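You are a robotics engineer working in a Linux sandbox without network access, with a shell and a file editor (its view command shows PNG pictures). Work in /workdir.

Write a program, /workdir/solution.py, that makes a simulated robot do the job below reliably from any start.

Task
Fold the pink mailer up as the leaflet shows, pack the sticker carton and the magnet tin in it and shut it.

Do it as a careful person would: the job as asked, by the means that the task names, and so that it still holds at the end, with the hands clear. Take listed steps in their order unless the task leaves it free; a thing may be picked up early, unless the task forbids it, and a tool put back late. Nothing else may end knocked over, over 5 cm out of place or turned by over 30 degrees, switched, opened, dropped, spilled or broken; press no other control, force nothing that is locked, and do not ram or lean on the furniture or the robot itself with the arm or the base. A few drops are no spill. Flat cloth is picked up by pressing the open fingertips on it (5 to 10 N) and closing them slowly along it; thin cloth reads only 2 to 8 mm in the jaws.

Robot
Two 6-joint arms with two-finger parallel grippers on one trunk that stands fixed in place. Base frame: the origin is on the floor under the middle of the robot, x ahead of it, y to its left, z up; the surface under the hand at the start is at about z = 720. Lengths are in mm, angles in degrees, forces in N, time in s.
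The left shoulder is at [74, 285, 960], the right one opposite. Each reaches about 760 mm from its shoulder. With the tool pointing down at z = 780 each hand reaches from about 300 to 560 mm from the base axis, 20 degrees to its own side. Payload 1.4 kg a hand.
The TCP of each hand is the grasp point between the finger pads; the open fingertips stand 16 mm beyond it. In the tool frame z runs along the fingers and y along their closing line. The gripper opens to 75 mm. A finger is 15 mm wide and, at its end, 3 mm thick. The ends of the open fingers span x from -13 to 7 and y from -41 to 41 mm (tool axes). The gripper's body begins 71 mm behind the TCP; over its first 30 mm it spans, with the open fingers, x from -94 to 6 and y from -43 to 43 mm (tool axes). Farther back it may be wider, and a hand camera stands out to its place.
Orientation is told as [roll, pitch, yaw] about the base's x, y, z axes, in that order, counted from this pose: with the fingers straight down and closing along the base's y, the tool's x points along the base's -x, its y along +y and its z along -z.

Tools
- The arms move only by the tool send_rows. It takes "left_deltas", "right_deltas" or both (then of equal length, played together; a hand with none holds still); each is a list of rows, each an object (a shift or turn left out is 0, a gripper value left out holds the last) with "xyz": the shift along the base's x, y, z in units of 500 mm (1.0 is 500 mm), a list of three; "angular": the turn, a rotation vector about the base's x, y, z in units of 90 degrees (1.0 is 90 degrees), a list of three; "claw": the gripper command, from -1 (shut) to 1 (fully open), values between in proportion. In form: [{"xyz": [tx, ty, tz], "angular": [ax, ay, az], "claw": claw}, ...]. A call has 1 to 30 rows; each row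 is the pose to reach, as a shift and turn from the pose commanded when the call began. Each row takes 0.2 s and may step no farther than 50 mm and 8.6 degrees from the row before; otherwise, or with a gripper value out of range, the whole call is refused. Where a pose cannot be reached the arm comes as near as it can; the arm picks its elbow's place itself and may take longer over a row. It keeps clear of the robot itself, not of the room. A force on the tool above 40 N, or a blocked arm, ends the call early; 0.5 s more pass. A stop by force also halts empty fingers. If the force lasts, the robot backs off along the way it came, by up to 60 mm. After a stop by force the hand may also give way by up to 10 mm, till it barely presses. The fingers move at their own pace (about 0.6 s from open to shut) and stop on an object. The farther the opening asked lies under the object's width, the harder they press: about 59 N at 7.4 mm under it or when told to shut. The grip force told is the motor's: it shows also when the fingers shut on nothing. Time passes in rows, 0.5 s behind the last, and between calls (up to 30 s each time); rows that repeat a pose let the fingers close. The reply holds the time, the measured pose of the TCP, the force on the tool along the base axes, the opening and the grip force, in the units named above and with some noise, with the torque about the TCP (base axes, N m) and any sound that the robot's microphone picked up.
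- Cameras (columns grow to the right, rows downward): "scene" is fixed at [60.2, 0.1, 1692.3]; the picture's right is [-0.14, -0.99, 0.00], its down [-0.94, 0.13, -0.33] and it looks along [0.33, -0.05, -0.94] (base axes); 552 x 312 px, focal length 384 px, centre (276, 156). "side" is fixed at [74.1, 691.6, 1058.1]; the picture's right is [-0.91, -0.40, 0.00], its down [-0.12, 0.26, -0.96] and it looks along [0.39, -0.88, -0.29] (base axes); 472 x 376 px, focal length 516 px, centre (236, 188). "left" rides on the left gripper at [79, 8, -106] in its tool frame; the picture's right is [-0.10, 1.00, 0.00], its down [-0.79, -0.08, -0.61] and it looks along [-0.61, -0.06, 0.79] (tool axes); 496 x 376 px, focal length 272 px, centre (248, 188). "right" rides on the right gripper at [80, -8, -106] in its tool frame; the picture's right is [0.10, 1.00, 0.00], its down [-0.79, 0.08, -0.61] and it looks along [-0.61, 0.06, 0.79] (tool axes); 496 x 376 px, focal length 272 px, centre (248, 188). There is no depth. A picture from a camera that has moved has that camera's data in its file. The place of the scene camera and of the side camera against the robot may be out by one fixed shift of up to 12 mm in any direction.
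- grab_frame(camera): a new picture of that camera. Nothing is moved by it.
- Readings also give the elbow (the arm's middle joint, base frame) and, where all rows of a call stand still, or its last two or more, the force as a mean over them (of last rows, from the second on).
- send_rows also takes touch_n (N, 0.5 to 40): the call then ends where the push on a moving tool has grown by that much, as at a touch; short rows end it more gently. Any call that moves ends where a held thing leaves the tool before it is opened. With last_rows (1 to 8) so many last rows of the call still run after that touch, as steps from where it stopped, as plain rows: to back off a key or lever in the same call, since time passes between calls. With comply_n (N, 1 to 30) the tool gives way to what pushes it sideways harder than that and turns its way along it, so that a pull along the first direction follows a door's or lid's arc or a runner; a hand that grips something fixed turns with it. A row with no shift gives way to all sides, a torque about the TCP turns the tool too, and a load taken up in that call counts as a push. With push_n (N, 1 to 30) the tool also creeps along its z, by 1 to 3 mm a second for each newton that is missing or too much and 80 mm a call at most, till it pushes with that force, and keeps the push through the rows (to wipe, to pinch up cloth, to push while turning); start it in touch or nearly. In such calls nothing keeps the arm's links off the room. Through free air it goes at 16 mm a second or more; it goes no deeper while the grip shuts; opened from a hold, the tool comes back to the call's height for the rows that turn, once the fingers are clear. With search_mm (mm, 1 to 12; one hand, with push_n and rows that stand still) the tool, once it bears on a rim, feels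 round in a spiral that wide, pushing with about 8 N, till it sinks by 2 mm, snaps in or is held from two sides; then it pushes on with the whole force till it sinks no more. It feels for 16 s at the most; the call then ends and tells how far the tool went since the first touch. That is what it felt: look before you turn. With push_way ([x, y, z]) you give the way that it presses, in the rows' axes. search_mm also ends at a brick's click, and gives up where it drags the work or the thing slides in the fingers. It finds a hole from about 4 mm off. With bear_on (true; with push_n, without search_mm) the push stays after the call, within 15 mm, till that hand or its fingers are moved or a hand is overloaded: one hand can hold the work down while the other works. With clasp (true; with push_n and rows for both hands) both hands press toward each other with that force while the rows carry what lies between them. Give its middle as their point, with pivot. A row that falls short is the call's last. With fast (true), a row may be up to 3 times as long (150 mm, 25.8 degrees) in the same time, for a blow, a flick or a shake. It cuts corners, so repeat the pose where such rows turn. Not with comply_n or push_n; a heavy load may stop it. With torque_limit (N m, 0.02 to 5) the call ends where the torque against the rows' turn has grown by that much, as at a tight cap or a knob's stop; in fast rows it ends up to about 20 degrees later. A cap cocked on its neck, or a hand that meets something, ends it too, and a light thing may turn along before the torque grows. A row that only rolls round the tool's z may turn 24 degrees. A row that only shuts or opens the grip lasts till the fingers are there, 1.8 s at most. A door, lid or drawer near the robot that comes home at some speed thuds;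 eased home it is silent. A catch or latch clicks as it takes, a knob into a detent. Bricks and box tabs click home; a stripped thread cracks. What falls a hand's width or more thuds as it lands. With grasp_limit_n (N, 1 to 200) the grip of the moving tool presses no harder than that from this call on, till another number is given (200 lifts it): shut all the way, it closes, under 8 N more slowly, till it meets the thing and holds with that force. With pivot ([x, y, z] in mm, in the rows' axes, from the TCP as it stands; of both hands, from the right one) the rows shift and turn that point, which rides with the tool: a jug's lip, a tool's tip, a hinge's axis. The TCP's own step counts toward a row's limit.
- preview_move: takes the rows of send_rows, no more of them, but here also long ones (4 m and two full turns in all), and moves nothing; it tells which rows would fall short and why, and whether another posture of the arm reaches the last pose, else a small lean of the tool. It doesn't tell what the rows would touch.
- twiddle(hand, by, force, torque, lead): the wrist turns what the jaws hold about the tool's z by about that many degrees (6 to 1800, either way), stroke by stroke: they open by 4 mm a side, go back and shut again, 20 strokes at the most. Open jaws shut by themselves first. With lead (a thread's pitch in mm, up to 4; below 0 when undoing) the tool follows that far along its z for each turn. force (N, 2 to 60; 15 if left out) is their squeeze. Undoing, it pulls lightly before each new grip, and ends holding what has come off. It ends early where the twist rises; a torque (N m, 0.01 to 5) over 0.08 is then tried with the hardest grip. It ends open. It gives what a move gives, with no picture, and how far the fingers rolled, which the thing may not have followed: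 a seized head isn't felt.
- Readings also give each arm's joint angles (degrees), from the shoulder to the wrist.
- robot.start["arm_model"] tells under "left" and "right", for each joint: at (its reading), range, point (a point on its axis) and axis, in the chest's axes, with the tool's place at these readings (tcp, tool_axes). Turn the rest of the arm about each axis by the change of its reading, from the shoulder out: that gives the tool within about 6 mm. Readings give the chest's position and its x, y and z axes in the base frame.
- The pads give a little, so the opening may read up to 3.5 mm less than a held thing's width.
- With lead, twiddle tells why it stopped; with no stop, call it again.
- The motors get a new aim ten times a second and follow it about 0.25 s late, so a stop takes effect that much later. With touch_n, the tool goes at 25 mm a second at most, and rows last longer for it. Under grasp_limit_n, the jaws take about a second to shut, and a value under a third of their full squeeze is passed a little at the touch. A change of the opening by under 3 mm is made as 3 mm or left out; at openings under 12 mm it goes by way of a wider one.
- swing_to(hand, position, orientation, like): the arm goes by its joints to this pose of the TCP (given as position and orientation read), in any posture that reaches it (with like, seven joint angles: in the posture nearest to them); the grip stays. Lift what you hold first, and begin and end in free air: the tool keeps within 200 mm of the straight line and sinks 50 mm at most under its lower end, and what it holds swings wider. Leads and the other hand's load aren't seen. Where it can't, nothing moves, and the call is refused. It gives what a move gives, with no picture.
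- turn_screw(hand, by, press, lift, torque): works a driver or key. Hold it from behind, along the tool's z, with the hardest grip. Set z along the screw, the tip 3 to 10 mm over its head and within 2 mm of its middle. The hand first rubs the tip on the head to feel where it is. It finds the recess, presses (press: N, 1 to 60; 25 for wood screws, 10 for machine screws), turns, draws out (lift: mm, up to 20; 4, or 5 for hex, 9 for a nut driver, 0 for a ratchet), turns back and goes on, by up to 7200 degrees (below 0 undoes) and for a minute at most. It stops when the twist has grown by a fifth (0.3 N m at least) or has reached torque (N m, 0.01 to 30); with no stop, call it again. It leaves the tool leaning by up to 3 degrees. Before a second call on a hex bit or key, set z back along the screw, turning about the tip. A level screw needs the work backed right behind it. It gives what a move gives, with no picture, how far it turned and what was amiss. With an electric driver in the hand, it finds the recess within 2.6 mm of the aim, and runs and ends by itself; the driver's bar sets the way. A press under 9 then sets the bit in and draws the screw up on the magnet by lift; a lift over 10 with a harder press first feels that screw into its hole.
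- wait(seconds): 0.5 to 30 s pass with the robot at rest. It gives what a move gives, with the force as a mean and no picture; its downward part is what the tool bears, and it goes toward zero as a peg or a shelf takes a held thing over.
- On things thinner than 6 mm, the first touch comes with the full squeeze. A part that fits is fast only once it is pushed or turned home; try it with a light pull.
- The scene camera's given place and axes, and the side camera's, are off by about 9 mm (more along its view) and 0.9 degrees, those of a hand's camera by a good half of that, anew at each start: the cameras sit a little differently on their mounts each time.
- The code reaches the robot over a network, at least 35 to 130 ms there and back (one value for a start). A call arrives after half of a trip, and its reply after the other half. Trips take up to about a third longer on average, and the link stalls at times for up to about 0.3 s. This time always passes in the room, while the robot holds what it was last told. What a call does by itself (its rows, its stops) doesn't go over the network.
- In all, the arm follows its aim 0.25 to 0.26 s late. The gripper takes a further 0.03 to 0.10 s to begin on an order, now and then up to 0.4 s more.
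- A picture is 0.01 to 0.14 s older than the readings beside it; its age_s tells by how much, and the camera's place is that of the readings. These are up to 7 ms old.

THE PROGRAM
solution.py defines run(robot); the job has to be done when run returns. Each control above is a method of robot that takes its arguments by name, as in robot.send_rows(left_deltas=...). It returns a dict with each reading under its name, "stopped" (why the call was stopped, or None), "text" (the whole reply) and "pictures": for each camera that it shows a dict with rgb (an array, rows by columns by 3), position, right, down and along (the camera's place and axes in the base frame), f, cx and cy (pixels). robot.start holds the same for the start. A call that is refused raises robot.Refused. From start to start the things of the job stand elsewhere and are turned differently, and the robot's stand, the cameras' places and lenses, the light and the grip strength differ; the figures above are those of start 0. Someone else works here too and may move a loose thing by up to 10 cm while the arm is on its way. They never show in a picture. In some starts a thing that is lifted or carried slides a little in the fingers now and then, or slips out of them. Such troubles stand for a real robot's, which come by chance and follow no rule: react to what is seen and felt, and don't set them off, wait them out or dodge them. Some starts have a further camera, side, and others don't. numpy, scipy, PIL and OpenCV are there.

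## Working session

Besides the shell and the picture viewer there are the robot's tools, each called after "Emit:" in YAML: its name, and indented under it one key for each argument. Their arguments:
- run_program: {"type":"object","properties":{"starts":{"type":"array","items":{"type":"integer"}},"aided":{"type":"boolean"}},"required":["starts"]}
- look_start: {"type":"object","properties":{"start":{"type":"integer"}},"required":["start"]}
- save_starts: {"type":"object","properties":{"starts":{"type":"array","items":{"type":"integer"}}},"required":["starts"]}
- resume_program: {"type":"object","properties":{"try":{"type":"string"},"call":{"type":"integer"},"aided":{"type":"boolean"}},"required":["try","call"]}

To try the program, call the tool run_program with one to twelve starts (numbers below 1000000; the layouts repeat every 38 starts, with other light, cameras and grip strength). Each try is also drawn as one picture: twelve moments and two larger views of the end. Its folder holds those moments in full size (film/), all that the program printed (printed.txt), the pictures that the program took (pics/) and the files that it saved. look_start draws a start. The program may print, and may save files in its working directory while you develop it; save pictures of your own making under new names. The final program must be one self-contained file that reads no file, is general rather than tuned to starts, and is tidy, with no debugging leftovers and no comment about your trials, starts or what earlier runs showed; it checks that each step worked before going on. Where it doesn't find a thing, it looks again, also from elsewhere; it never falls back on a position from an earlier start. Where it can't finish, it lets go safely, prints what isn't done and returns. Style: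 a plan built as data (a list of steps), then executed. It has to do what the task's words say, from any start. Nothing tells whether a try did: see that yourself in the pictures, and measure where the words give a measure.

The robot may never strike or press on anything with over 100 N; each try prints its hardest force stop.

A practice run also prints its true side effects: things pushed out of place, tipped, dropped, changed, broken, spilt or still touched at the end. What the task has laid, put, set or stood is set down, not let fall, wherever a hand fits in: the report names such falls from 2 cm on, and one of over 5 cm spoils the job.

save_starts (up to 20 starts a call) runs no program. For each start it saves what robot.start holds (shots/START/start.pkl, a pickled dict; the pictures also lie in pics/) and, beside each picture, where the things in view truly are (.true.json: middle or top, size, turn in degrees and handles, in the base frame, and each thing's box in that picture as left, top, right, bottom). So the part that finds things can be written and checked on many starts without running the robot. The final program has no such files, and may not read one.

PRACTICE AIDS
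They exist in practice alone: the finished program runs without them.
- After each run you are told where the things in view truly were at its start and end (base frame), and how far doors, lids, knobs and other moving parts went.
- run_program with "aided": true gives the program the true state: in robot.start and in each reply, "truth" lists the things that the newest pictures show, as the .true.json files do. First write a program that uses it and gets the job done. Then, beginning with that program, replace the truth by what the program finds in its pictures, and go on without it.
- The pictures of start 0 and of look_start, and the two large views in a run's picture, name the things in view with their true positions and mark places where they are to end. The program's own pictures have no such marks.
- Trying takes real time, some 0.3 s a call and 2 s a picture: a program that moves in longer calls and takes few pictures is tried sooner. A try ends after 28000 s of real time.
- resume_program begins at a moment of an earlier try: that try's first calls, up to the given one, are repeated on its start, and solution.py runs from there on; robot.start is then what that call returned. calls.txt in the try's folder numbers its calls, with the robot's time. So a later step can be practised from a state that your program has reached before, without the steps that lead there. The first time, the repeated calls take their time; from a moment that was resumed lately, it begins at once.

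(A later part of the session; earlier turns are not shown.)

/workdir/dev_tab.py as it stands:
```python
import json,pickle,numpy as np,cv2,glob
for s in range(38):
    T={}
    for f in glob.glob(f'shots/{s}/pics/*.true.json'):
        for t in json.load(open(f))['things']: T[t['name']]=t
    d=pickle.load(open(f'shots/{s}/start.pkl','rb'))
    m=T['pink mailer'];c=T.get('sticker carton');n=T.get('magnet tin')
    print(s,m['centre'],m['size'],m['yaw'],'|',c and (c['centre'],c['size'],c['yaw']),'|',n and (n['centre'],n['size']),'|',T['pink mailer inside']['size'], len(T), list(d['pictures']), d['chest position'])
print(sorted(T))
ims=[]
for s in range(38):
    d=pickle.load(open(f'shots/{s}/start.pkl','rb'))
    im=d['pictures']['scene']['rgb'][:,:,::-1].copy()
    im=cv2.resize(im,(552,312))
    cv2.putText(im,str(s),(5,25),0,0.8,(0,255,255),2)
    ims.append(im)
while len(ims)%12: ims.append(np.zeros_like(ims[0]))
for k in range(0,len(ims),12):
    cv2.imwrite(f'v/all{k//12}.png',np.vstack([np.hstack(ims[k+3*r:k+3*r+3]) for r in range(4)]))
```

View /workdir/v/all0.png

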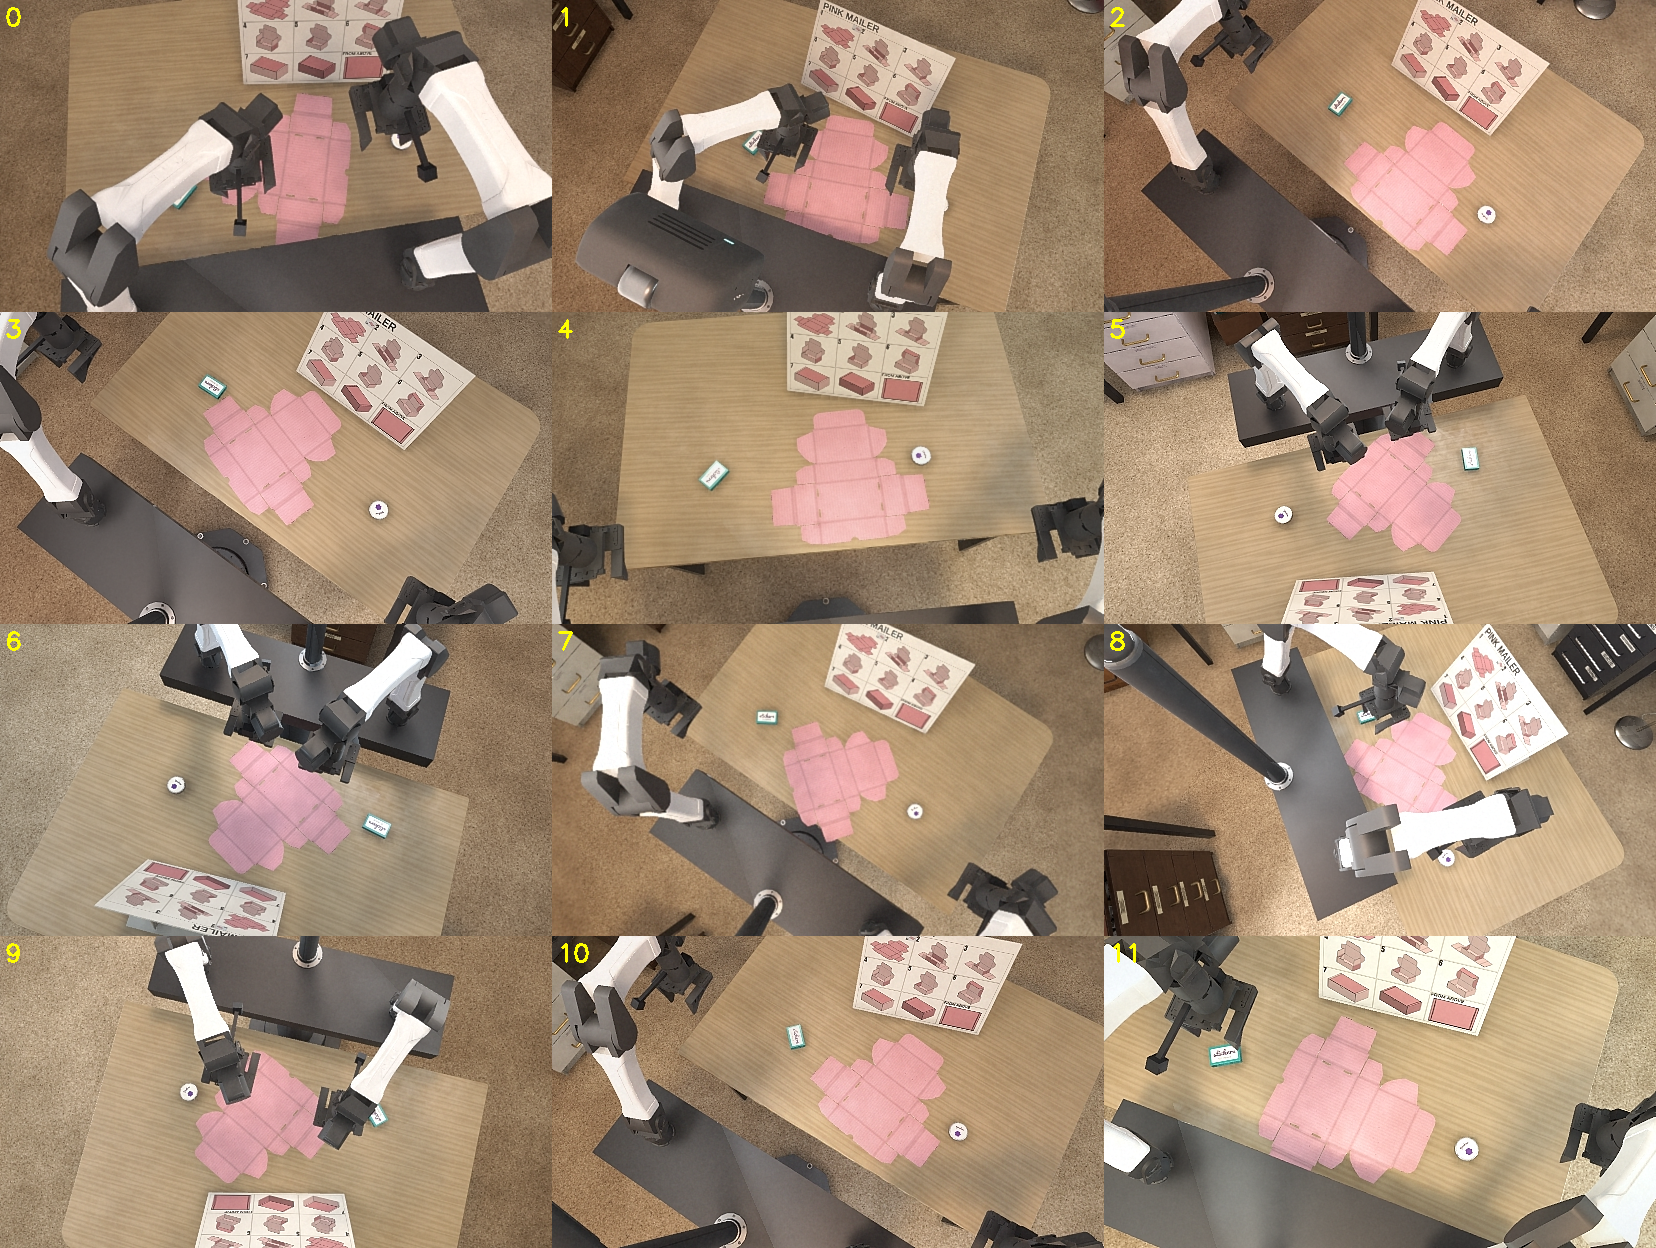

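View /workdir/v/all1.png

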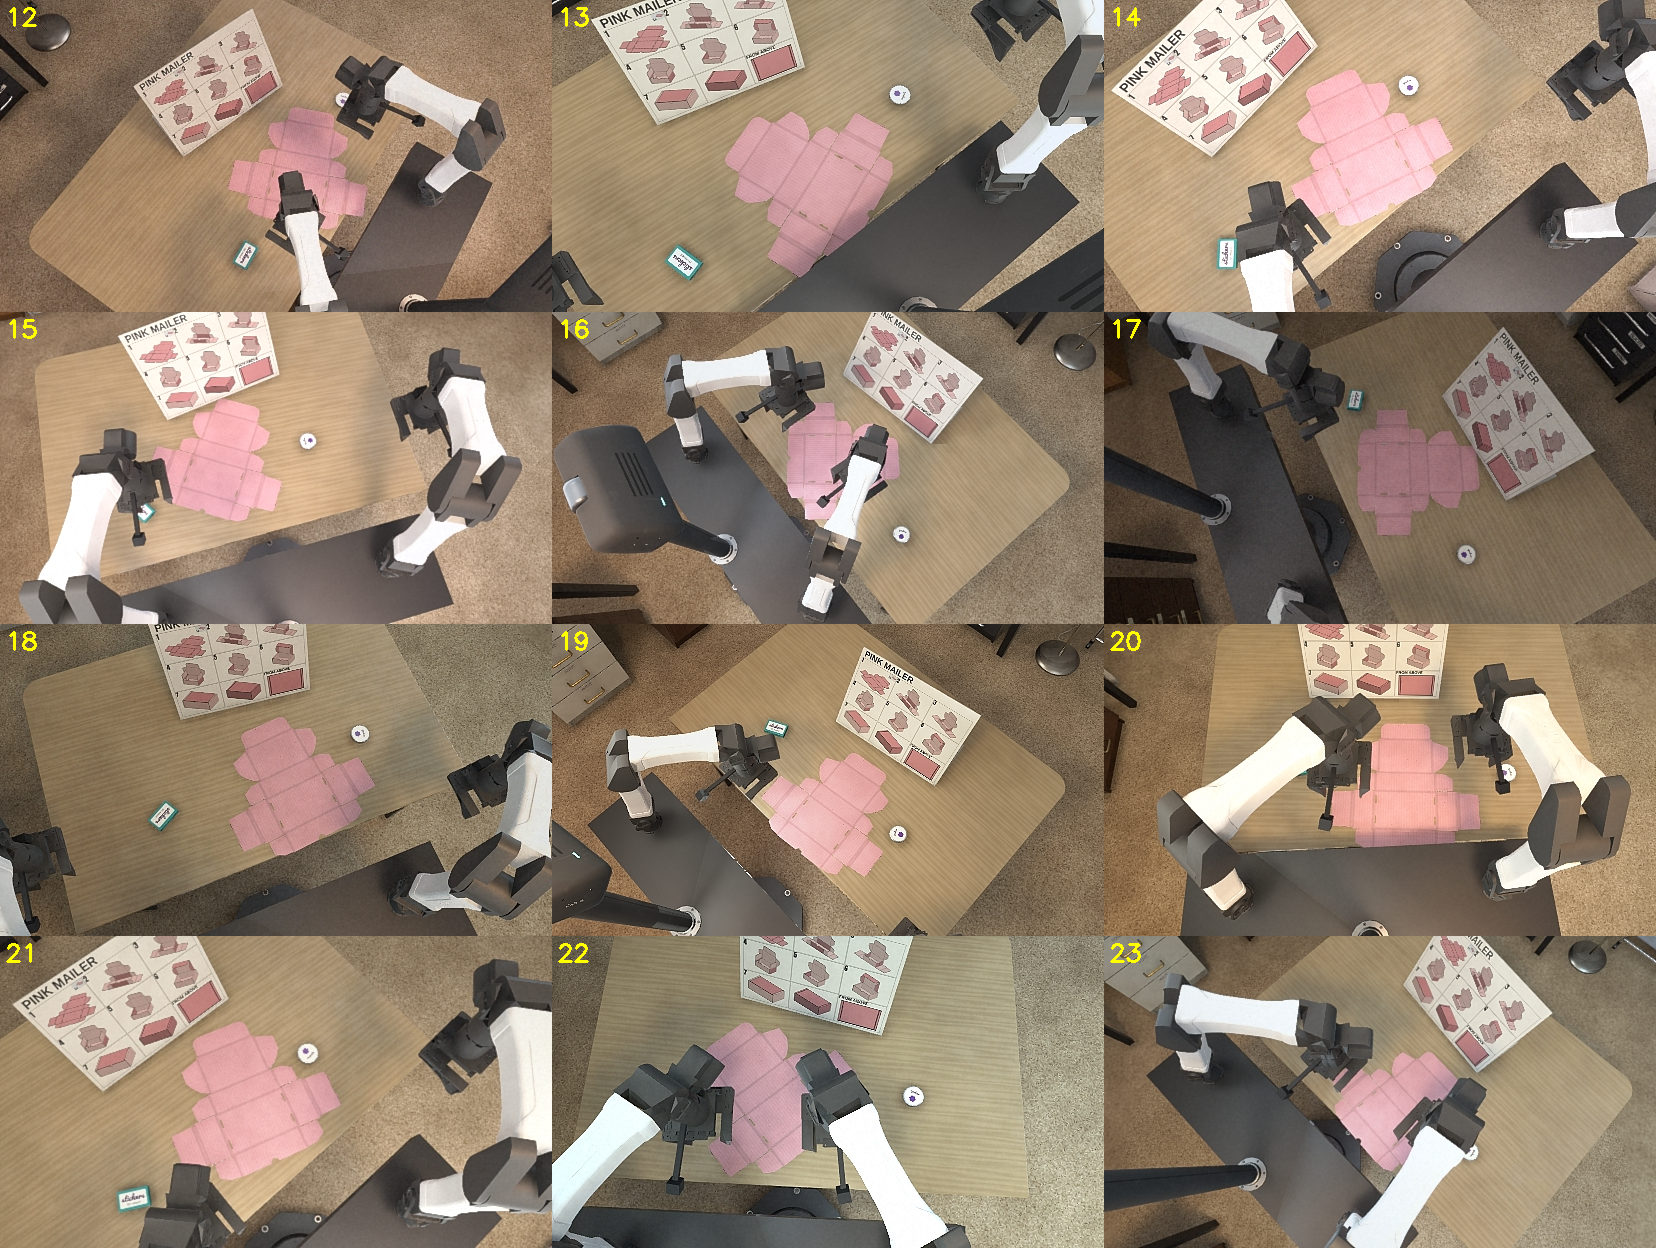

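View /workdir/v/all2.png

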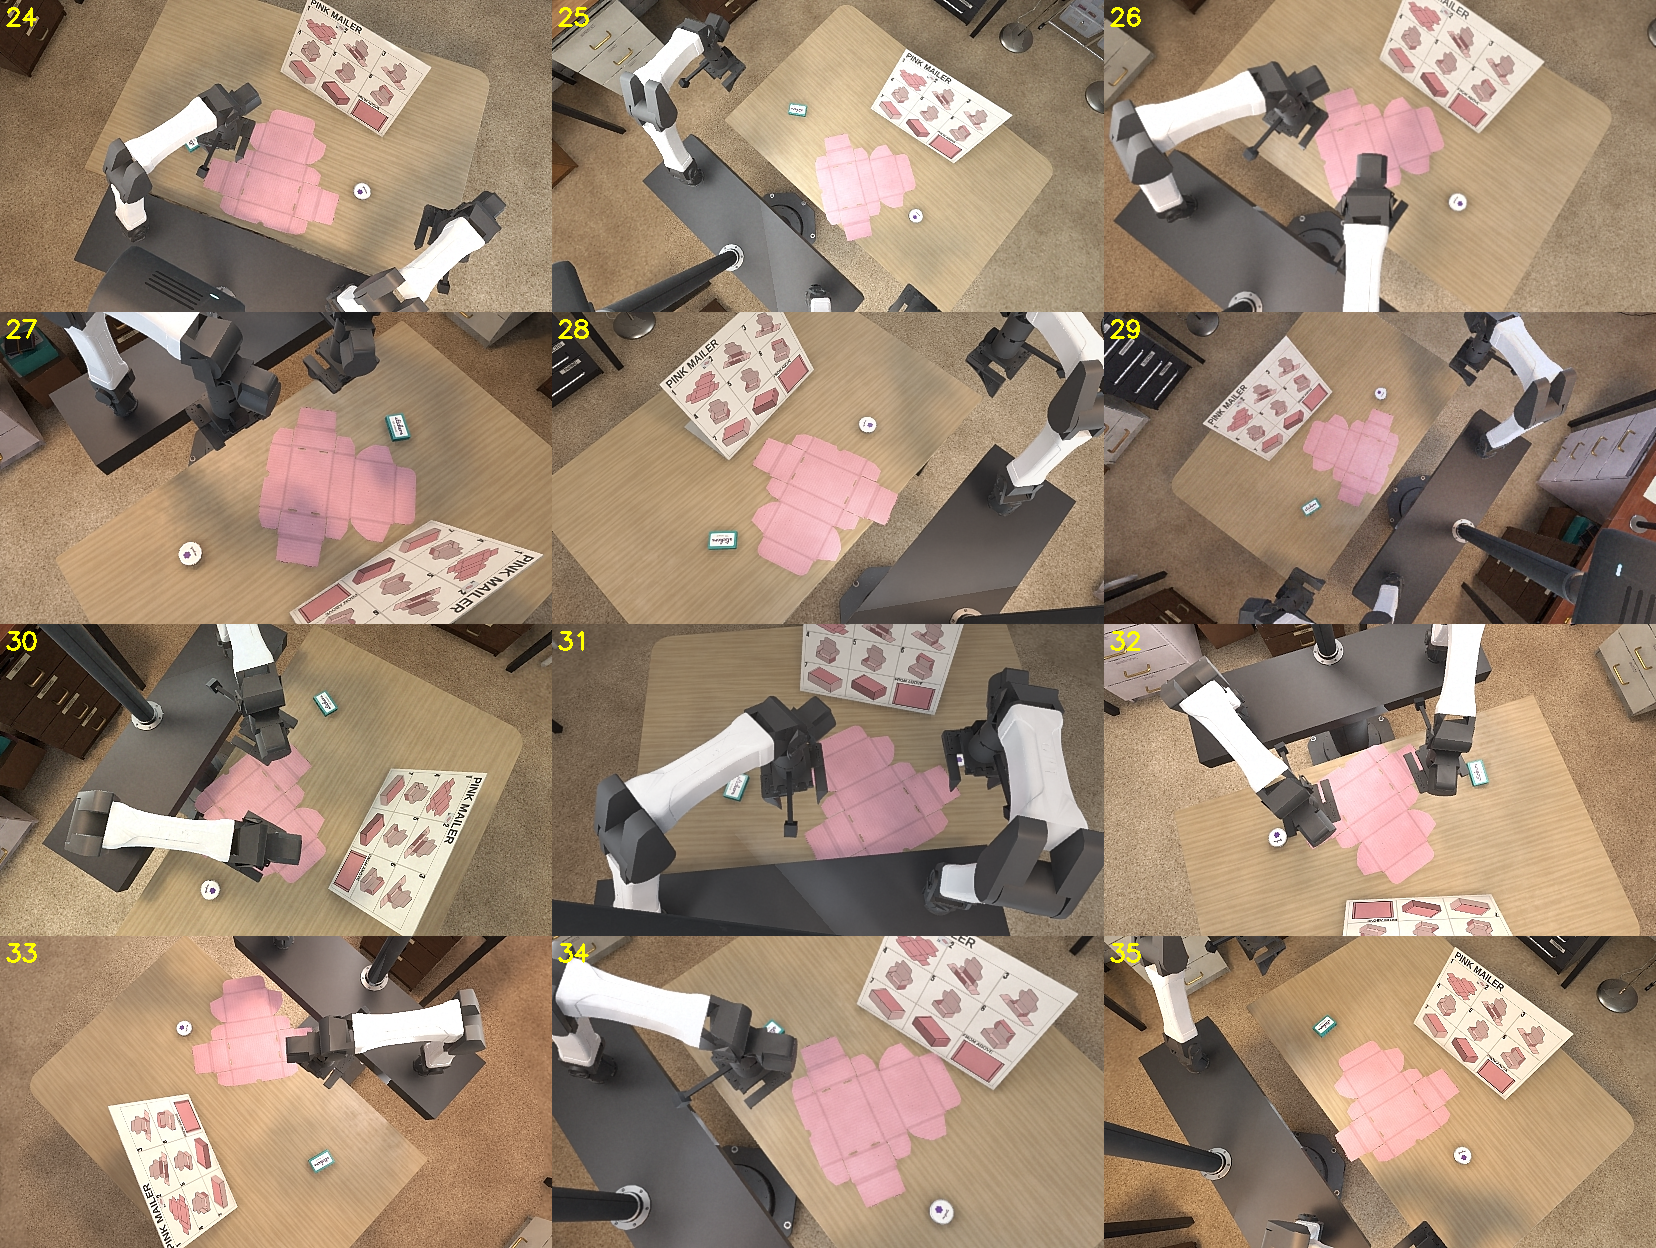

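```bash
cd /workdir; cat > dev_geo.py <<'E'
import json,pickle,numpy as np,cv2,glob,collections
acc=collections.defaultdict(lambda: collections.defaultdict(list))
for s in range(38):
    T={}
    for f in glob.glob(f'shots/{s}/pics/*.true.json'):
        for t in json.load(open(f))['things']: T[t['name']]=t
    if 'pink mailer lid' not in T or 'pink mailer front wall' not in T: continue
    m=T['pink mailer']; c=np.array(m['centre'])
    v=np.array(T['pink mailer lid']['centre'])-np.array(T['pink mailer front wall']['centre'])
    a=np.arctan2(v[1],v[0])-np.pi/2
    R=np.array([[np.cos(a),np.sin(a),0],[-np.sin(a),np.cos(a),0],[0,0,1]])
    for n,t in T.items():
        if n.startswith('pink'):
            for k in ('centre','pivot','top'):
                if k in t: acc[n][k].append(R@(np.array(t[k])-c))
            if 'handles' in t: acc[n]['handle'].append(R@(np.array(t['handles'][0])-c))
            if 'axis' in t: acc[n]['axis'].append(R@np.array(t['axis']))
for n in sorted(acc):
    print(n,{k:np.round(np.mean(v,0),1).tolist() for k,v in acc[n].items()},len(list(acc[n].values())[0]))
E
python3 dev_geo.py
python3 - <<'E'
import pickle,cv2,numpy as np
for s in range(38):
    d=pickle.load(open(f'/workdir/shots/{s}/start.pkl','rb'))
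    print(s,{k:(v['rgb'].shape[:2],round(v['f']),np.round(v['position']).tolist() if k in('scene','side') else '') for k,v in d['pictures'].items() if k!='right'}, d['left_position'],d['right_position'])
E
```

```text
pink mailer {'centre': [0.0, 0.0, 0.0]} 12
pink mailer back wall {'centre': [0.0, 86.1, 0.0], 'pivot': [-0.2, 56.5, 0.0], 'axis': [1.0, -0.0, 0.0]} 12
pink mailer front wall {'centre': [-0.1, -85.5, 0.0], 'pivot': [0.1, -56.4, 0.0], 'axis': [-1.0, 0.0, 0.0]} 12
pink mailer inside {'top': [-0.1, 4.1, 2.0]} 12
pink mailer left back ear {'centre': [-115.0, 84.8, 0.0], 'pivot': [-89.9, 86.6, 0.0], 'handle': [-134.6, 80.9, 0.0], 'axis': [0.0, 1.0, 0.0]} 7
pink mailer left front ear {'centre': [-114.8, -84.5, 0.0], 'pivot': [-89.9, -86.6, 0.0], 'handle': [-134.4, -80.6, 0.0], 'axis': [0.0, 1.0, 0.0]} 11
pink mailer left inner wall {'centre': [-188.2, 0.4, 0.0], 'pivot': [-159.2, 0.2, 0.0], 'handle': [-209.5, -0.0, 0.0], 'axis': [0.0, 1.0, 0.0]} 6
pink mailer left lid wing {'centre': [-103.8, 171.1, 0.0], 'pivot': [-82.3, 168.7, 0.0], 'handle': [-124.3, 182.7, 0.0], 'axis': [0.0, 1.0, 0.0]} 8
pink mailer left outer wall {'centre': [-123.0, 0.1, 0.0], 'pivot': [-93.2, -0.1, 0.0], 'axis': [0.0, 1.0, 0.0]} 10
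pink mailer left wall top {'centre': [-155.9, -0.1, 0.0], 'pivot': [-152.5, 0.1, 0.0], 'axis': [0.0, 1.0, 0.0]} 8
pink mailer lid {'centre': [-0.1, 170.4, 0.0], 'pivot': [0.0, 115.7, 0.0], 'axis': [1.0, -0.0, 0.0]} 12
pink mailer right back ear {'centre': [114.8, 84.7, 0.0], 'pivot': [89.9, 86.6, 0.0], 'handle': [134.5, 80.7, 0.0], 'axis': [-0.0, -1.0, 0.0]} 8
pink mailer right front ear {'centre': [114.7, -84.7, 0.0], 'pivot': [89.8, -86.8, 0.0], 'handle': [134.4, -80.7, 0.0], 'axis': [-0.0, -1.0, 0.0]} 11
pink mailer right inner wall {'centre': [188.0, 0.1, 0.0], 'pivot': [159.1, 0.1, 0.0], 'handle': [209.5, 0.1, 0.0], 'axis': [-0.0, -1.0, 0.0]} 8
pink mailer right lid wing {'centre': [103.6, 171.3, 0.0], 'pivot': [81.8, 168.8, 0.0], 'handle': [123.9, 182.8, 0.0], 'axis': [-0.0, -1.0, 0.0]} 7
pink mailer right outer wall {'centre': [123.0, 0.0, 0.0], 'pivot': [93.1, -0.1, 0.0], 'axis': [-0.0, -1.0, 0.0]} 10
pink mailer right wall top {'centre': [155.9, 0.1, 0.0], 'pivot': [152.2, 0.0, 0.0], 'axis': [-0.0, -1.0, 0.0]} 9
pink mailer tuck flap {'centre': [-0.0, 251.1, 0.0], 'pivot': [-0.0, 225.3, 0.0], 'handle': [0.0, 269.2, 0.0], 'axis': [1.0, -0.0, 0.0]} 5
0 {'scene': ((312, 552), 384, [60.0, 0.0, 1692.0]), 'left': ((376, 496), 272, ''), 'side': ((376, 472), 516, [74.0, 692.0, 1058.0])} [273.0, 31.7, 934.1] [299.7, -251.8, 1028.0]
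1 {'scene': ((312, 552), 429, [-14.0, -181.0, 2014.0]), 'left': ((376, 496), 272, ''), 'side': ((376, 472), 459, [99.0, 633.0, 1211.0])} [273.2, 34.2, 956.8] [286.6, -271.6, 1022.8]
2 {'scene': ((312, 552), 356, [208.0, -204.0, 1844.0]), 'left': ((376, 496), 272, ''), 'side': ((376, 472), 516, [-366.0, -2093.0, 1410.0])} [375.0, 452.0, 931.5] [264.9, -588.6, 933.2]
3 {'scene': ((312, 552), 372, [256.0, -128.0, 1824.0]), 'left': ((376, 496), 272, ''), 'side': ((376, 472), 516, [170.0, -856.0, 1059.0])} [309.9, 549.5, 955.9] [274.8, -444.6, 1009.7]
4 {'scene': ((312, 552), 400, [192.0, -23.0, 1812.0]), 'left': ((376, 496), 272, ''), 'side': ((376, 472), 516, [177.0, -923.0, 1062.0])} [279.8, 434.6, 964.4] [239.6, -491.6, 990.8]
5 {'scene': ((312, 552), 429, [776.0, -159.0, 2066.0]), 'left': ((376, 496), 272, ''), 'side': ((376, 472), 466, [374.0, 830.0, 1082.0])} [267.9, 62.6, 966.4] [297.8, -152.0, 988.9]
6 {'scene': ((312, 552), 429, [755.0, 172.0, 2013.0]), 'left': ((376, 496), 272, ''), 'side': ((376, 472), 477, [-48.0, 674.0, 1194.0])} [299.8, 150.5, 996.8] [265.7, -56.6, 991.1]
7 {'scene': ((312, 552), 303, [264.0, 12.0, 1818.0]), 'left': ((376, 496), 272, ''), 'side': ((376, 472), 516, [-493.0, 1327.0, 1472.0])} [226.5, 501.0, 1009.5] [287.4, -420.9, 993.5]
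8 {'scene': ((312, 552), 273, [148.0, -343.0, 1680.0]), 'left': ((376, 496), 272, ''), 'side': ((376, 472), 478, [210.0, 662.0, 1012.0])} [273.3, 22.5, 932.9] [329.3, -367.1, 984.1]
9 {'scene': ((312, 552), 429, [488.0, 50.0, 2086.0]), 'left': ((376, 496), 272, ''), 'side': ((376, 472), 456, [10.0, -702.0, 1088.0])} [351.4, 179.6, 932.2] [314.6, -110.2, 992.3]
10 {'scene': ((312, 552), 363, [170.0, -186.0, 1831.0]), 'left': ((376, 496), 272, ''), 'side': ((376, 472), 516, [387.0, -965.0, 1263.0])} [380.4, 449.2, 932.8] [213.6, -513.7, 1009.5]
11 {'scene': ((312, 552), 429, [172.0, -141.0, 1765.0]), 'left': ((376, 496), 272, ''), 'side': ((376, 472), 489, [-54.0, 715.0, 1078.0])} [323.7, 227.9, 1018.1] [355.2, -491.3, 930.4]
12 {'scene': ((312, 552), 429, [257.0, 187.0, 2062.0]), 'left': ((376, 496), 272, ''), 'side': ((376, 472), 418, [584.0, 645.0, 1213.0])} [274.8, -9.1, 934.4] [291.5, -349.6, 976.5]
13 {'scene': ((312, 552), 429, [92.0, 130.0, 1788.0]), 'left': ((376, 496), 272, ''), 'side': ((376, 472), 516, [982.0, 1080.0, 1282.0])} [346.2, 505.1, 932.3] [249.1, -479.8, 1016.6]
14 {'scene': ((312, 552), 412, [332.0, -3.0, 1827.0]), 'left': ((376, 496), 272, ''), 'side': ((376, 472), 516, [490.0, -918.0, 1275.0])} [371.8, 140.3, 934.0] [243.0, -480.3, 1011.0]
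15 {'scene': ((312, 552), 323, [175.0, -19.0, 1749.0]), 'left': ((376, 496), 272, ''), 'side': ((376, 472), 514, [-27.0, -776.0, 1073.0])} [355.8, 244.8, 932.1] [366.0, -465.7, 931.4]
16 {'scene': ((312, 552), 391, [111.0, -278.0, 2050.0]), 'left': ((376, 496), 272, ''), 'side': ((376, 472), 510, [295.0, -804.0, 1144.0])} [293.6, 159.8, 1021.3] [318.4, -103.3, 977.4]
17 {'scene': ((312, 552), 326, [302.0, -371.0, 1751.0]), 'left': ((376, 496), 272, ''), 'side': ((376, 472), 487, [207.0, 683.0, 1061.0])} [263.3, 69.3, 971.0] [290.9, -567.8, 955.5]
18 {'scene': ((312, 552), 390, [181.0, -4.0, 1833.0]), 'left': ((376, 496), 272, ''), 'side': ((376, 472), 516, [-184.0, -1166.0, 1230.0])} [391.0, 418.8, 932.0] [190.0, -525.4, 974.3]
19 {'scene': ((312, 552), 429, [184.0, -354.0, 2084.0]), 'left': ((376, 496), 272, ''), 'side': ((376, 472), 486, [81.0, 723.0, 1163.0])} [307.3, 133.9, 982.6] [262.5, -467.2, 998.3]
20 {'scene': ((312, 552), 330, [92.0, -40.0, 1687.0]), 'left': ((376, 496), 272, ''), 'side': ((376, 472), 406, [80.0, 618.0, 1208.0])} [270.2, 38.3, 982.4] [338.9, -269.5, 932.7]
21 {'scene': ((312, 552), 410, [257.0, -76.0, 1764.0]), 'left': ((376, 496), 272, ''), 'side': ((376, 472), 516, [304.0, 698.0, 1110.0])} [272.8, 28.7, 966.0] [195.9, -523.6, 1017.6]
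22 {'scene': ((312, 552), 395, [247.0, -115.0, 1770.0]), 'left': ((376, 496), 272, ''), 'side': ((376, 472), 516, [92.0, 733.0, 1247.0])} [312.7, 120.8, 981.4] [306.3, -133.7, 995.8]
23 {'scene': ((312, 552), 294, [232.0, -215.0, 1705.0]), 'left': ((376, 496), 272, ''), 'side': ((376, 472), 418, [178.0, 661.0, 1083.0])} [274.1, 10.8, 976.0] [294.0, -263.5, 1018.7]
24 {'scene': ((312, 552), 429, [63.0, -120.0, 2119.0]), 'left': ((376, 496), 272, ''), 'side': ((376, 472), 433, [419.0, 836.0, 1145.0])} [315.8, 114.3, 992.3] [262.5, -466.4, 994.1]
25 {'scene': ((312, 552), 269, [300.0, -130.0, 1857.0]), 'left': ((376, 496), 272, ''), 'side': ((376, 472), 516, [78.0, 796.0, 1241.0])} [374.7, 452.4, 932.2] [214.7, -510.1, 982.2]
26 {'scene': ((312, 552), 319, [326.0, -164.0, 1736.0]), 'left': ((376, 496), 272, ''), 'side': ((376, 472), 483, [156.0, -734.0, 1173.0])} [368.8, 147.3, 934.1] [305.9, -127.5, 980.2]
27 {'scene': ((312, 552), 378, [671.0, -308.0, 1665.0]), 'left': ((376, 496), 272, ''), 'side': ((376, 472), 516, [64.0, -765.0, 1123.0])} [321.5, 94.1, 958.0] [295.2, -157.5, 982.4]
28 {'scene': ((312, 552), 379, [188.0, 220.0, 1774.0]), 'left': ((376, 496), 272, ''), 'side': ((376, 472), 516, [269.0, -943.0, 1038.0])} [280.5, 439.7, 985.3] [238.9, -487.3, 1005.3]
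29 {'scene': ((312, 552), 246, [294.0, 57.0, 1814.0]), 'left': ((376, 496), 272, ''), 'side': ((376, 472), 516, [181.0, 1203.0, 1210.0])} [266.8, 458.3, 980.4] [256.3, -469.6, 972.6]
30 {'scene': ((312, 552), 327, [466.0, -129.0, 1738.0]), 'left': ((376, 496), 272, ''), 'side': ((376, 472), 494, [40.0, -744.0, 1161.0])} [261.9, 75.4, 980.7] [364.5, -153.3, 933.5]
31 {'scene': ((312, 552), 358, [34.0, -79.0, 1680.0]), 'left': ((376, 496), 272, ''), 'side': ((376, 472), 431, [498.0, 702.0, 1042.0])} [270.7, -20.5, 959.3] [264.1, -373.3, 979.8]
32 {'scene': ((312, 552), 345, [545.0, -49.0, 1772.0]), 'left': ((376, 496), 272, ''), 'side': ((376, 472), 500, [23.0, 725.0, 1241.0])} [362.8, 147.9, 933.6] [359.4, -164.3, 933.6]
33 {'scene': ((312, 552), 312, [518.0, 119.0, 1817.0]), 'left': ((376, 496), 272, ''), 'side': ((376, 472), 516, [302.0, 1143.0, 1318.0])} [266.1, 66.6, 981.4] [217.0, -507.1, 1001.0]
34 {'scene': ((312, 552), 410, [272.0, -287.0, 1741.0]), 'left': ((376, 496), 272, ''), 'side': ((376, 472), 516, [-245.0, 272.0, 1122.0])} [272.9, 31.5, 934.0] [262.2, -585.9, 935.0]
35 {'scene': ((312, 552), 328, [258.0, -353.0, 1797.0]), 'left': ((376, 496), 272, ''), 'side': ((376, 472), 516, [333.0, -954.0, 1205.0])} [378.9, 445.1, 933.2] [208.4, -513.2, 978.8]
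36 {'scene': ((312, 552), 264, [329.0, -240.0, 1714.0]), 'left': ((376, 496), 272, ''), 'side': ((376, 472), 516, [424.0, -1509.0, 1416.0])} [359.2, 164.0, 933.4] [319.5, -97.2, 933.6]
37 {'scene': ((312, 552), 429, [-6.0, 330.0, 1998.0]), 'left': ((376, 496), 272, ''), 'side': ((376, 472), 425, [357.0, 878.0, 1162.0])} [364.4, 161.6, 934.3] [327.3, -70.9, 933.5]
```

```bash
mkdir -p /workdir/dev && cd /workdir && mv dev_tab.py dev_geo.py dev/ && cat > dev/base0.py <<'E'
import numpy as np, pickle, cv2, time
from scipy.spatial.transform import Rotation as Rot
R0=np.diag([-1.,1,-1])
def rpy(o): return Rot.from_euler('xyz',o,degrees=True).as_matrix()@R0
def torpy(R): return Rot.from_matrix(R@R0).as_euler('xyz',degrees=True)
class B:
    def __init__(s,robot):
        s.r=robot; s.last=robot.start; s.log=[robot.start]
        s.cmd={h:(np.array(s.last[h+'_position']),rpy(s.last[h+'_orientation'])) for h in('left','right')}
    def meas(s,h): return np.array(s.last[h+'_position']),rpy(s.last[h+'_orientation'])
    def go(s,step=40,show=True,**kw):
        tg={h:kw.pop(h) for h in('left','right') if h in kw}
        n=1
        for h,t in tg.items():
            p,R=s.cmd[h]; Rt=t[1] if np.ndim(t[1])==2 else rpy(t[1])
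            n=max(n,int(np.ceil(np.linalg.norm(np.array(t[0])-p)/step)),int(np.ceil(np.degrees(Rot.from_matrix(Rt@R.T).magnitude())/8)))
        n=min(n,30)
        for h,t in tg.items():
            p,R=s.cmd[h]; Rt=t[1] if np.ndim(t[1])==2 else rpy(t[1])
            rv=Rot.from_matrix(Rt@R.T).as_rotvec(degrees=True); d=np.array(t[0])-p
            rows=[dict(xyz=(d*k/n/500).tolist(),angular=(rv*k/n/90).tolist()) for k in range(1,n+1)]
            if len(t)>2:
                for r in rows:r['claw']=t[2]
            kw[h+'_deltas']=rows; s.cmd[h]=(np.array(t[0],float),Rt)
        t0=time.time()
        s.last=s.r.send_rows(**kw); s.log.append(s.last)
        if show:
            for h in tg: print(h,'cmd',np.round(s.cmd[h][0],1),np.round(torpy(s.cmd[h][1]),1),'got',s.last[h+'_position'],s.last[h+'_orientation'],'F',s.last[h+'_ft_force'],'w',s.last[h+'_width'],'t',s.last['time_s'],s.last['stopped'],list(s.last.get('pictures',{})))
        return s.last
    def pic(s,c):
        r=s.r.grab_frame(camera=c); s.log.append(r); return r
    def save(s): pickle.dump(s.log,open('log.pkl','wb'))
E
cat > dev/e1.py <<'E'
def run(robot):
    b=B(robot)
    r=b.go(right=([300,-250,950],[0,0,0]),left=([300,250,950],[0,0,0]))
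    print(r['text']); print(r.keys())
    r=b.pic('scene'); print(r['text']); print(r.keys())
    b.go(left=([480,60,900],[0,-20,-10]));b.pic('left')
    b.go(left=([520,20,880],[0,-10,-10]));b.pic('left')
    b.go(left=([500,0,900],[0,-30,-10]));b.pic('left')
    b.go(left=([380,0,900],[0,20,0]));b.pic('left')
    b.go(left=([300,0,860],[0,20,0]));b.pic('left')
    b.go(left=([300,100,860],[0,0,0]));b.pic('left')
    b.go(right=([330,-100,860],[0,0,90]));b.pic('right');b.pic('side');b.pic('left')
    print(robot.preview_move(left_deltas=[dict(xyz=[1,0,0])]))
    b.save()
E
cat dev/base0.py dev/e1.py > solution.py
```

```text
(no output)
```

Emit:
run_program:
  starts: [24]
  aided: true

```text
start 24: the program ran to its end; ended at 15 s after 19 calls; force stops 0; side effects: none; picture: runs/003_start24/film.png
truly, at the start (base frame, mm): pink mailer middle [320.0, -9.0, 721.0], turned -87.0 degrees; sticker carton middle [391.0, 304.0, 728.0], turned 54.0 degrees; pink mailer inside top [324.0, -9.0, 723.0], turned -87.0 degrees; magnet tin middle [417.0, -287.0, 728.0], turned 41.0 degrees; pink mailer left outer wall middle [314.0, 114.0, 721.0], turned to -0.0 degrees (shut 90.0, open 0.0); pink mailer left wall top middle [312.0, 147.0, 721.0], turned to 0.0 degrees (shut 90.0, open 0.0); pink mailer left inner wall middle [310.0, 179.0, 721.0], turned to 0.0 degrees (shut 90.0, open 0.0); pink mailer left back ear middle [399.0, 110.0, 721.0], turned to 0.0 degrees (shut 90.0, open 0.0); pink mailer left front ear middle [230.0, 101.0, 721.0], turned to -0.0 degrees (shut 90.0, open 0.0); pink mailer back wall middle [406.0, -5.0, 721.0], turned to -0.0 degrees (shut 90.0, open 0.0); pink mailer front wall middle [235.0, -14.0, 721.0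], turned to 0.0 degrees (shut 90.0, open 0.0); pink mailer left lid wing middle [486.0, 103.0, 721.0], turned to 0.0 degrees (shut 90.0, open 0.0); pink mailer lid middle [490.0, 0.0, 721.0], turned to -0.0 degrees (shut 90.0, open 0.0); pink mailer right outer wall middle [327.0, -132.0, 721.0], turned to -0.0 degrees (shut 90.0, open 0.0); pink mailer right back ear middle [411.0, -119.0, 721.0], turned to 0.0 degrees (shut 90.0, open 0.0); pink mailer right front ear middle [242.0, -128.0, 721.0], turned to -0.0 degrees (shut 90.0, open 0.0)
truly, at the end (base frame, mm): pink mailer middle [320.0, -9.0, 721.0], turned -87.0 degrees; sticker carton middle [391.0, 304.0, 728.0], turned 54.0 degrees; pink mailer inside top [324.0, -9.0, 723.0], turned -87.0 degrees; magnet tin middle [417.0, -287.0, 728.0], turned 41.0 degrees; pink mailer left outer wall middle [314.0, 114.0, 721.0], turned to -0.0 degrees (shut 90.0, open 0.0); pink mailer left wall top middle [312.0, 147.0, 721.0], turned to 0.0 degrees (shut 90.0, open 0.0); pink mailer right outer wall middle [327.0, -132.0, 721.0], turned to -0.0 degrees (shut 90.0, open 0.0); pink mailer left inner wall middle [310.0, 179.0, 721.0], turned to 0.0 degrees (shut 90.0, open 0.0); pink mailer right wall top middle [328.0, -165.0, 721.0], turned to 0.0 degrees (shut 90.0, open 0.0); pink mailer left front ear middle [230.0, 101.0, 721.0], turned to -0.0 degrees (shut 90.0, open 0.0); pink mailer right back ear middle [411.0, -119.0, 721.0], turned to 0.0 degrees (shut 90.0, open 0.0); pink mailer left back ear middle [399.0, 110.0, 721.0], turned to 0.0 degrees (shut 90.0, open 0.0); pink mailer right front ear middle [242.0, -128.0, 721.0], turned to -0.0 degrees (shut 90.0, open 0.0); pink mailer right inner wall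 middle [330.0, -197.0, 721.0], turned to 0.0 degrees (shut 90.0, open 0.0); pink mailer back wall middle [406.0, -5.0, 721.0], turned to -0.0 degrees (shut 90.0, open 0.0); pink mailer front wall middle [235.0, -14.0, 721.0], turned to 0.0 degrees (shut 90.0, open 0.0)
truly, parts that move: pink mailer left outer wall turns from 90 (shut) to 0 (open) degrees: -0 at the start, -0 to -0 on the way, -0 at the end; pink mailer left wall top turns from 90 (shut) to 0 (open) degrees: 0 at the start, 0 to 0 on the way, 0 at the end; pink mailer left inner wall turns from 90 (shut) to 0 (open) degrees: 0 at the start, 0 to 0 on the way, 0 at the end; pink mailer left back ear turns from 90 (shut) to 0 (open) degrees: 0 at the start, 0 to 0 on the way, 0 at the end; pink mailer left front ear turns from 90 (shut) to 0 (open) degrees: -0 at the start, -0 to -0 on the way, -0 at the end; pink mailer back wall turns from 90 (shut) to 0 (open) degrees: -0 at the start, -0 to -0 on the way, -0 at the end; pink mailer front wall turns from 90 (shut) to 0 (open) degrees: 0 at the start, 0 to 0 on the way, 0 at the end; pink mailer left lid wing turns from 90 (shut) to 0 (open) degrees: 0 at the start, 0 to 0 on the way, 0 at the end
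}, {'name': 'pink mailer left outer wall', 'centre': [314.0, 114.0, 721.0], 'moves': 'turns', 'axis': [1.0, 0.05, 0.0], 'pivot': [315.0, 84.0, 721.0], 'now': -0.0, 'shut_open': [90.0, 0.0]}, {'name': 'pink mailer left wall top', 'centre': [312.0, 147.0, 721.0], 'moves': 'turns', 'axis': [1.0, 0.05, 0.0], 'pivot': [312.0, 143.0, 721.0], 'now': 0.0, 'shut_open': [90.0, 0.0]}, {'name': 'pink mailer right outer wall', 'centre': [327.0, -132.0, 721.0], 'moves': 'turns', 'axis': [-1.0, -0.05, 0.0], 'pivot': [325.0, -102.0, 721.0], 'now': -0.0, 'shut_open': [90.0, 0.0]}, {'name': 'pink mailer left inner wall', 'centre': [310.0, 179.0, 721.0], 'handles': [[309.0, 200.0, 721.0]], 'moves': 'turns', 'axis': [1.0, 0.05, 0.0], 'pivot': [312.0, 150.0, 721.0], 'now': 0.0, 'shut_open': [90.0, 0.0]}, {'name': 'pink mailer right wall top', 'centre': [328.0, -165.0, 721.0], 'moves': 'turns', 'axis': [-1.0, -0.05, 0.0], 'pivot': [328.0, -161.0, 721.0], 'now': 0.0, 'shut_open': [90.0, 0.0]}, {'name': 'pink mailer left front ear', 'centre': [230.0, 101.0, 721.0], 'handles': [[232.0, 121.0, 721.0]], 'moves': 'turns', 'axis': [1.0, 0.05, 0.0], 'pivot': [229.0, 76.0, 721.0], 'now': -0.0, 'shut_open': [90.0, 0.0]}, {'name': 'pink mailer right back ear', 'centre': [411.0, -119.0, 721.0], 'handles': [[408.0, -139.0, 721.0]], 'moves': 'turns', 'axis': [-1.0, -0.05, 0.0], 'pivot': [411.0, -94.0, 721.0], 'now': 0.0, 'shut_open': [90.0, 0.0]}, {'name': 'pink mailer left back ear', 'centre': [399.0, 110.0, 721.0], 'handles': [[394.0, 129.0, 721.0]], 'moves': 'turns', 'axis': [1.0, 0.05, 0.0], 'pivot': [402.0, 85.0, 721.0], 'now': 0.0, 'shut_open': [90.0, 0.0]}, {'name': 'pink mailer right front ear', 'centre': [242.0, -128.0, 721.0], 'handles': [[247.0, -148.0, 721.0]], 'moves': 'turns', 'axis': [-1.0,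 -0.05, 0.0], 'pivot': [238.0, -103.0, 721.0], 'now': -0.0, 'shut_open': [90.0, 0.0]}, {'name': 'pink mailer right inner wall', 'centre': [330.0, -197.0, 721.0], 'handles': [[331.0, -218.0, 721.0]], 'moves': 'turns', 'axis': [-1.0, -0.05, 0.0], 'pivot': [328.0, -168.0, 721.0], 'now': 0.0, 'shut_open': [90.0, 0.0]}, {'name': 'pink mailer back wall', 'centre': [406.0, -5.0, 721.0], 'moves': 'turns', 'axis': [0.05, -1.0, 0.0], 'pivot': [377.0, -6.0, 721.0], 'now': -0.0, 'shut_open': [90.0, 0.0]}, {'name': 'pink mailer front wall', 'centre': [235.0, -14.0, 721.0], 'moves': 'turns', 'axis': [-0.05, 1.0, 0.0], 'pivot': [264.0, -12.0, 721.0], 'now': 0.0, 'shut_open': [90.0, 0.0]}], 'pictures': {}}
```

```bash
cd /workdir; ls -R runs/003_start24 | head -60; cut -c1-420 runs/003_start24/printed.txt | head -70; cat runs/003_start24/calls.txt | cut -c1-200
```

```text
runs/003_start24:
calls.txt
film
film.png
log.pkl
pics
printed.txt
solution.py

runs/003_start24/film:
00_0s.png
01_0s.png
02_2s.png
03_2s.png
04_2s.png
05_7s.png
06_7s.png
07_15s.png
08_15s.png
09_15s.png
10_15s.png
11_15s.png

runs/003_start24/pics:
000_left.json
000_left.png
000_right.json
000_right.png
000_scene.json
000_scene.png
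000_side.json
000_side.png
002_scene.json
002_scene.png
004_left.json
004_left.png
006_left.json
006_left.png
008_left.json
008_left.png
011_left.json
011_left.png
013_left.json
013_left.png
015_left.json
015_left.png
018_right.json
018_right.png
019_side.json
019_side.png
020_left.json
020_left.png
left cmd [300. 250. 950.] [0. 0. 0.] got [299.0, 249.5, 949.4] [-0.1, 0.5, 0.0] F [1.9, -1.3, 0.3] w 75.0 t 1.8 None []
right cmd [ 300. -250.  950.] [0. 0. 0.] got [297.7, -249.4, 950.4] [-0.1, 0.3, 0.3] F [-1.6, -0.4, -1.6] w 75.0 t 1.8 None []
time_s: 1.8
left_position: [299.0, 249.5, 949.4]
left_orientation: [-0.1, 0.5, 0.0]
left_ft_force: [1.9, -1.3, 0.3]
left_torque: [0.02, 0.02, 0.04]
left_width: 75.0
left_grip_force: 0.1
left_joint angles: [10.0, 4.2, 0.0, 107.2, 69.0, 89.8, 10.0]
left_elbow: [99.0, 293.2, 1223.0]
right_position: [297.7, -249.4, 950.4]
right_orientation: [-0.1, 0.3, 0.3]
right_ft_force: [-1.6, -0.4, -1.6]
right_torque: [0.0, 0.02, 0.06]
right_width: 75.0
right_grip_force: 0.1
right_joint angles: [10.3, 3.8, 0.0, 107.5, 69.0, 90.0, 10.0]
right_elbow: [97.0, -292.9, 1223.0]
left joints allow a turn about the tool's z of: [130.0, -110.0]
right joints allow a turn about the tool's z of: [110.0, -130.0]
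chest position: [-0.0, -0.1, 960.1]
chest axes: [[1.0, 0.0, 0.0], [0.0, 1.0, 0.0], [0.0, 0.0, 1.0]]
dict_keys(['stopped', 'text', 'time_s', 'left_position', 'left_orientation', 'left_ft_force', 'left_torque', 'left_width', 'left_grip_force', 'left_joint angles', 'left_elbow', 'right_position', 'right_orientation', 'right_ft_force', 'right_torque', 'right_width', 'right_grip_force', 'right_joint angles', 'right_elbow', "left joints allow a turn about the tool's z of", "right joints allow a turn about the tool's z of
taken
dict_keys(['stopped', 'text', 'taken', 'truth', 'pictures'])
left cmd [480.  60. 900.] [  0. -20. -10.] got [480.7, 58.9, 901.7] [-0.4, -20.2, -9.8] F [-2.3, 3.1, -0.1] w 75.0 t 4.3 None []
left cmd [520.  20. 880.] [  0. -10. -10.] got [511.6, 34.6, 892.4] [-0.3, -15.1, -9.7] F [-3.6, 1.3, 0.7] w 75.0 t 5.5 None []
left cmd [500.   0. 900.] [ -0. -30. -10.] got [485.8, 14.2, 900.3] [0.6, -32.0, -10.6] F [4.7, -1.9, 1.4] w 75.0 t 6.9 None []
left cmd [380.   0. 900.] [ 0. 20.  0.] got [409.2, 0.8, 902.9] [-4.1, 0.7, -2.5] F [-4.3, 2.5, -3.1] w 75.0 t 8.9 None []
left cmd [300.   0. 860.] [ 0. 20.  0.] got [312.5, 14.8, 863.6] [-0.7, 5.6, -2.0] F [3.3, -3.0, -0.7] w 75.0 t 10.3 None []
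left cmd [300. 100. 860.] [0. 0. 0.] got [308.8, 112.0, 863.8] [-0.1, -14.1, -2.1] F [4.0, -2.9, 0.2] w 75.0 t 11.6 None []
right cmd [ 330. -100.  860.] [ 0.  0. 90.] got [328.3, -101.5, 861.4] [0.1, 0.0, 89.6] F [-1.1, -1.1, 0.7] w 75.0 t 14.8 None []
{'stopped': None, 'text': "left hand would fall short: row 1 (row 1: the arm can't take that pose from this posture; short by 252.0 mm and 0.0 degrees; no clear posture reaches the last pose from here)", 'left hand would fall short': "row 1 (row 1: the arm can't take that pose from this posture; short by 252.0 mm and 0.0 degrees; no clear posture reaches the last pose from here)", 'truth': [{'name': 'pink mailer', 'c
1 1.8 s send_rows
2 1.9 s grab_frame
3 4.3 s send_rows
4 4.4 s grab_frame
5 5.5 s send_rows
6 5.7 s grab_frame
7 6.9 s send_rows
8 7.0 s grab_frame
9 8.9 s send_rows
10 9.0 s grab_frame
11 10.3 s send_rows
12 10.4 s grab_frame
13 11.6 s send_rows
14 11.8 s grab_frame
15 14.8 s send_rows
16 14.9 s grab_frame
17 15.1 s grab_frame
18 15.2 s grab_frame
19 15.3 s preview_move
```

```bash
cd /workdir; cat > dev/mont.py <<'E'
import sys,cv2,numpy as np,glob
# usage: mont.py out cols scale files...
out,cols,sc=sys.argv[1],int(sys.argv[2]),float(sys.argv[3])
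ims=[]
for f in sys.argv[4:]:
    im=cv2.imread(f); im=cv2.resize(im,None,fx=sc,fy=sc,interpolation=cv2.INTER_CUBIC if sc>1 else cv2.INTER_AREA)
    cv2.putText(im,f.split('/')[-1][:-4],(4,14),0,0.5,(0,255,255),1); ims.append(im)
H=max(i.shape[0] for i in ims);W=max(i.shape[1] for i in ims)
ims=[cv2.copyMakeBorder(i,0,H-i.shape[0],0,W-i.shape[1],0) for i in ims]
while len(ims)%cols: ims.append(np.zeros_like(ims[0]))
cv2.imwrite(out,np.vstack([np.hstack(ims[k:k+cols]) for k in range(0,len(ims),cols)]))
E
P=runs/003_start24/pics; python3 dev/mont.py v/m.png 3 1 $P/004_left.png $P/006_left.png $P/008_left.png $P/011_left.png $P/013_left.png $P/015_left.png $P/018_right.png $P/019_side.png $P/020_left.png
```

```text
(no output)
```

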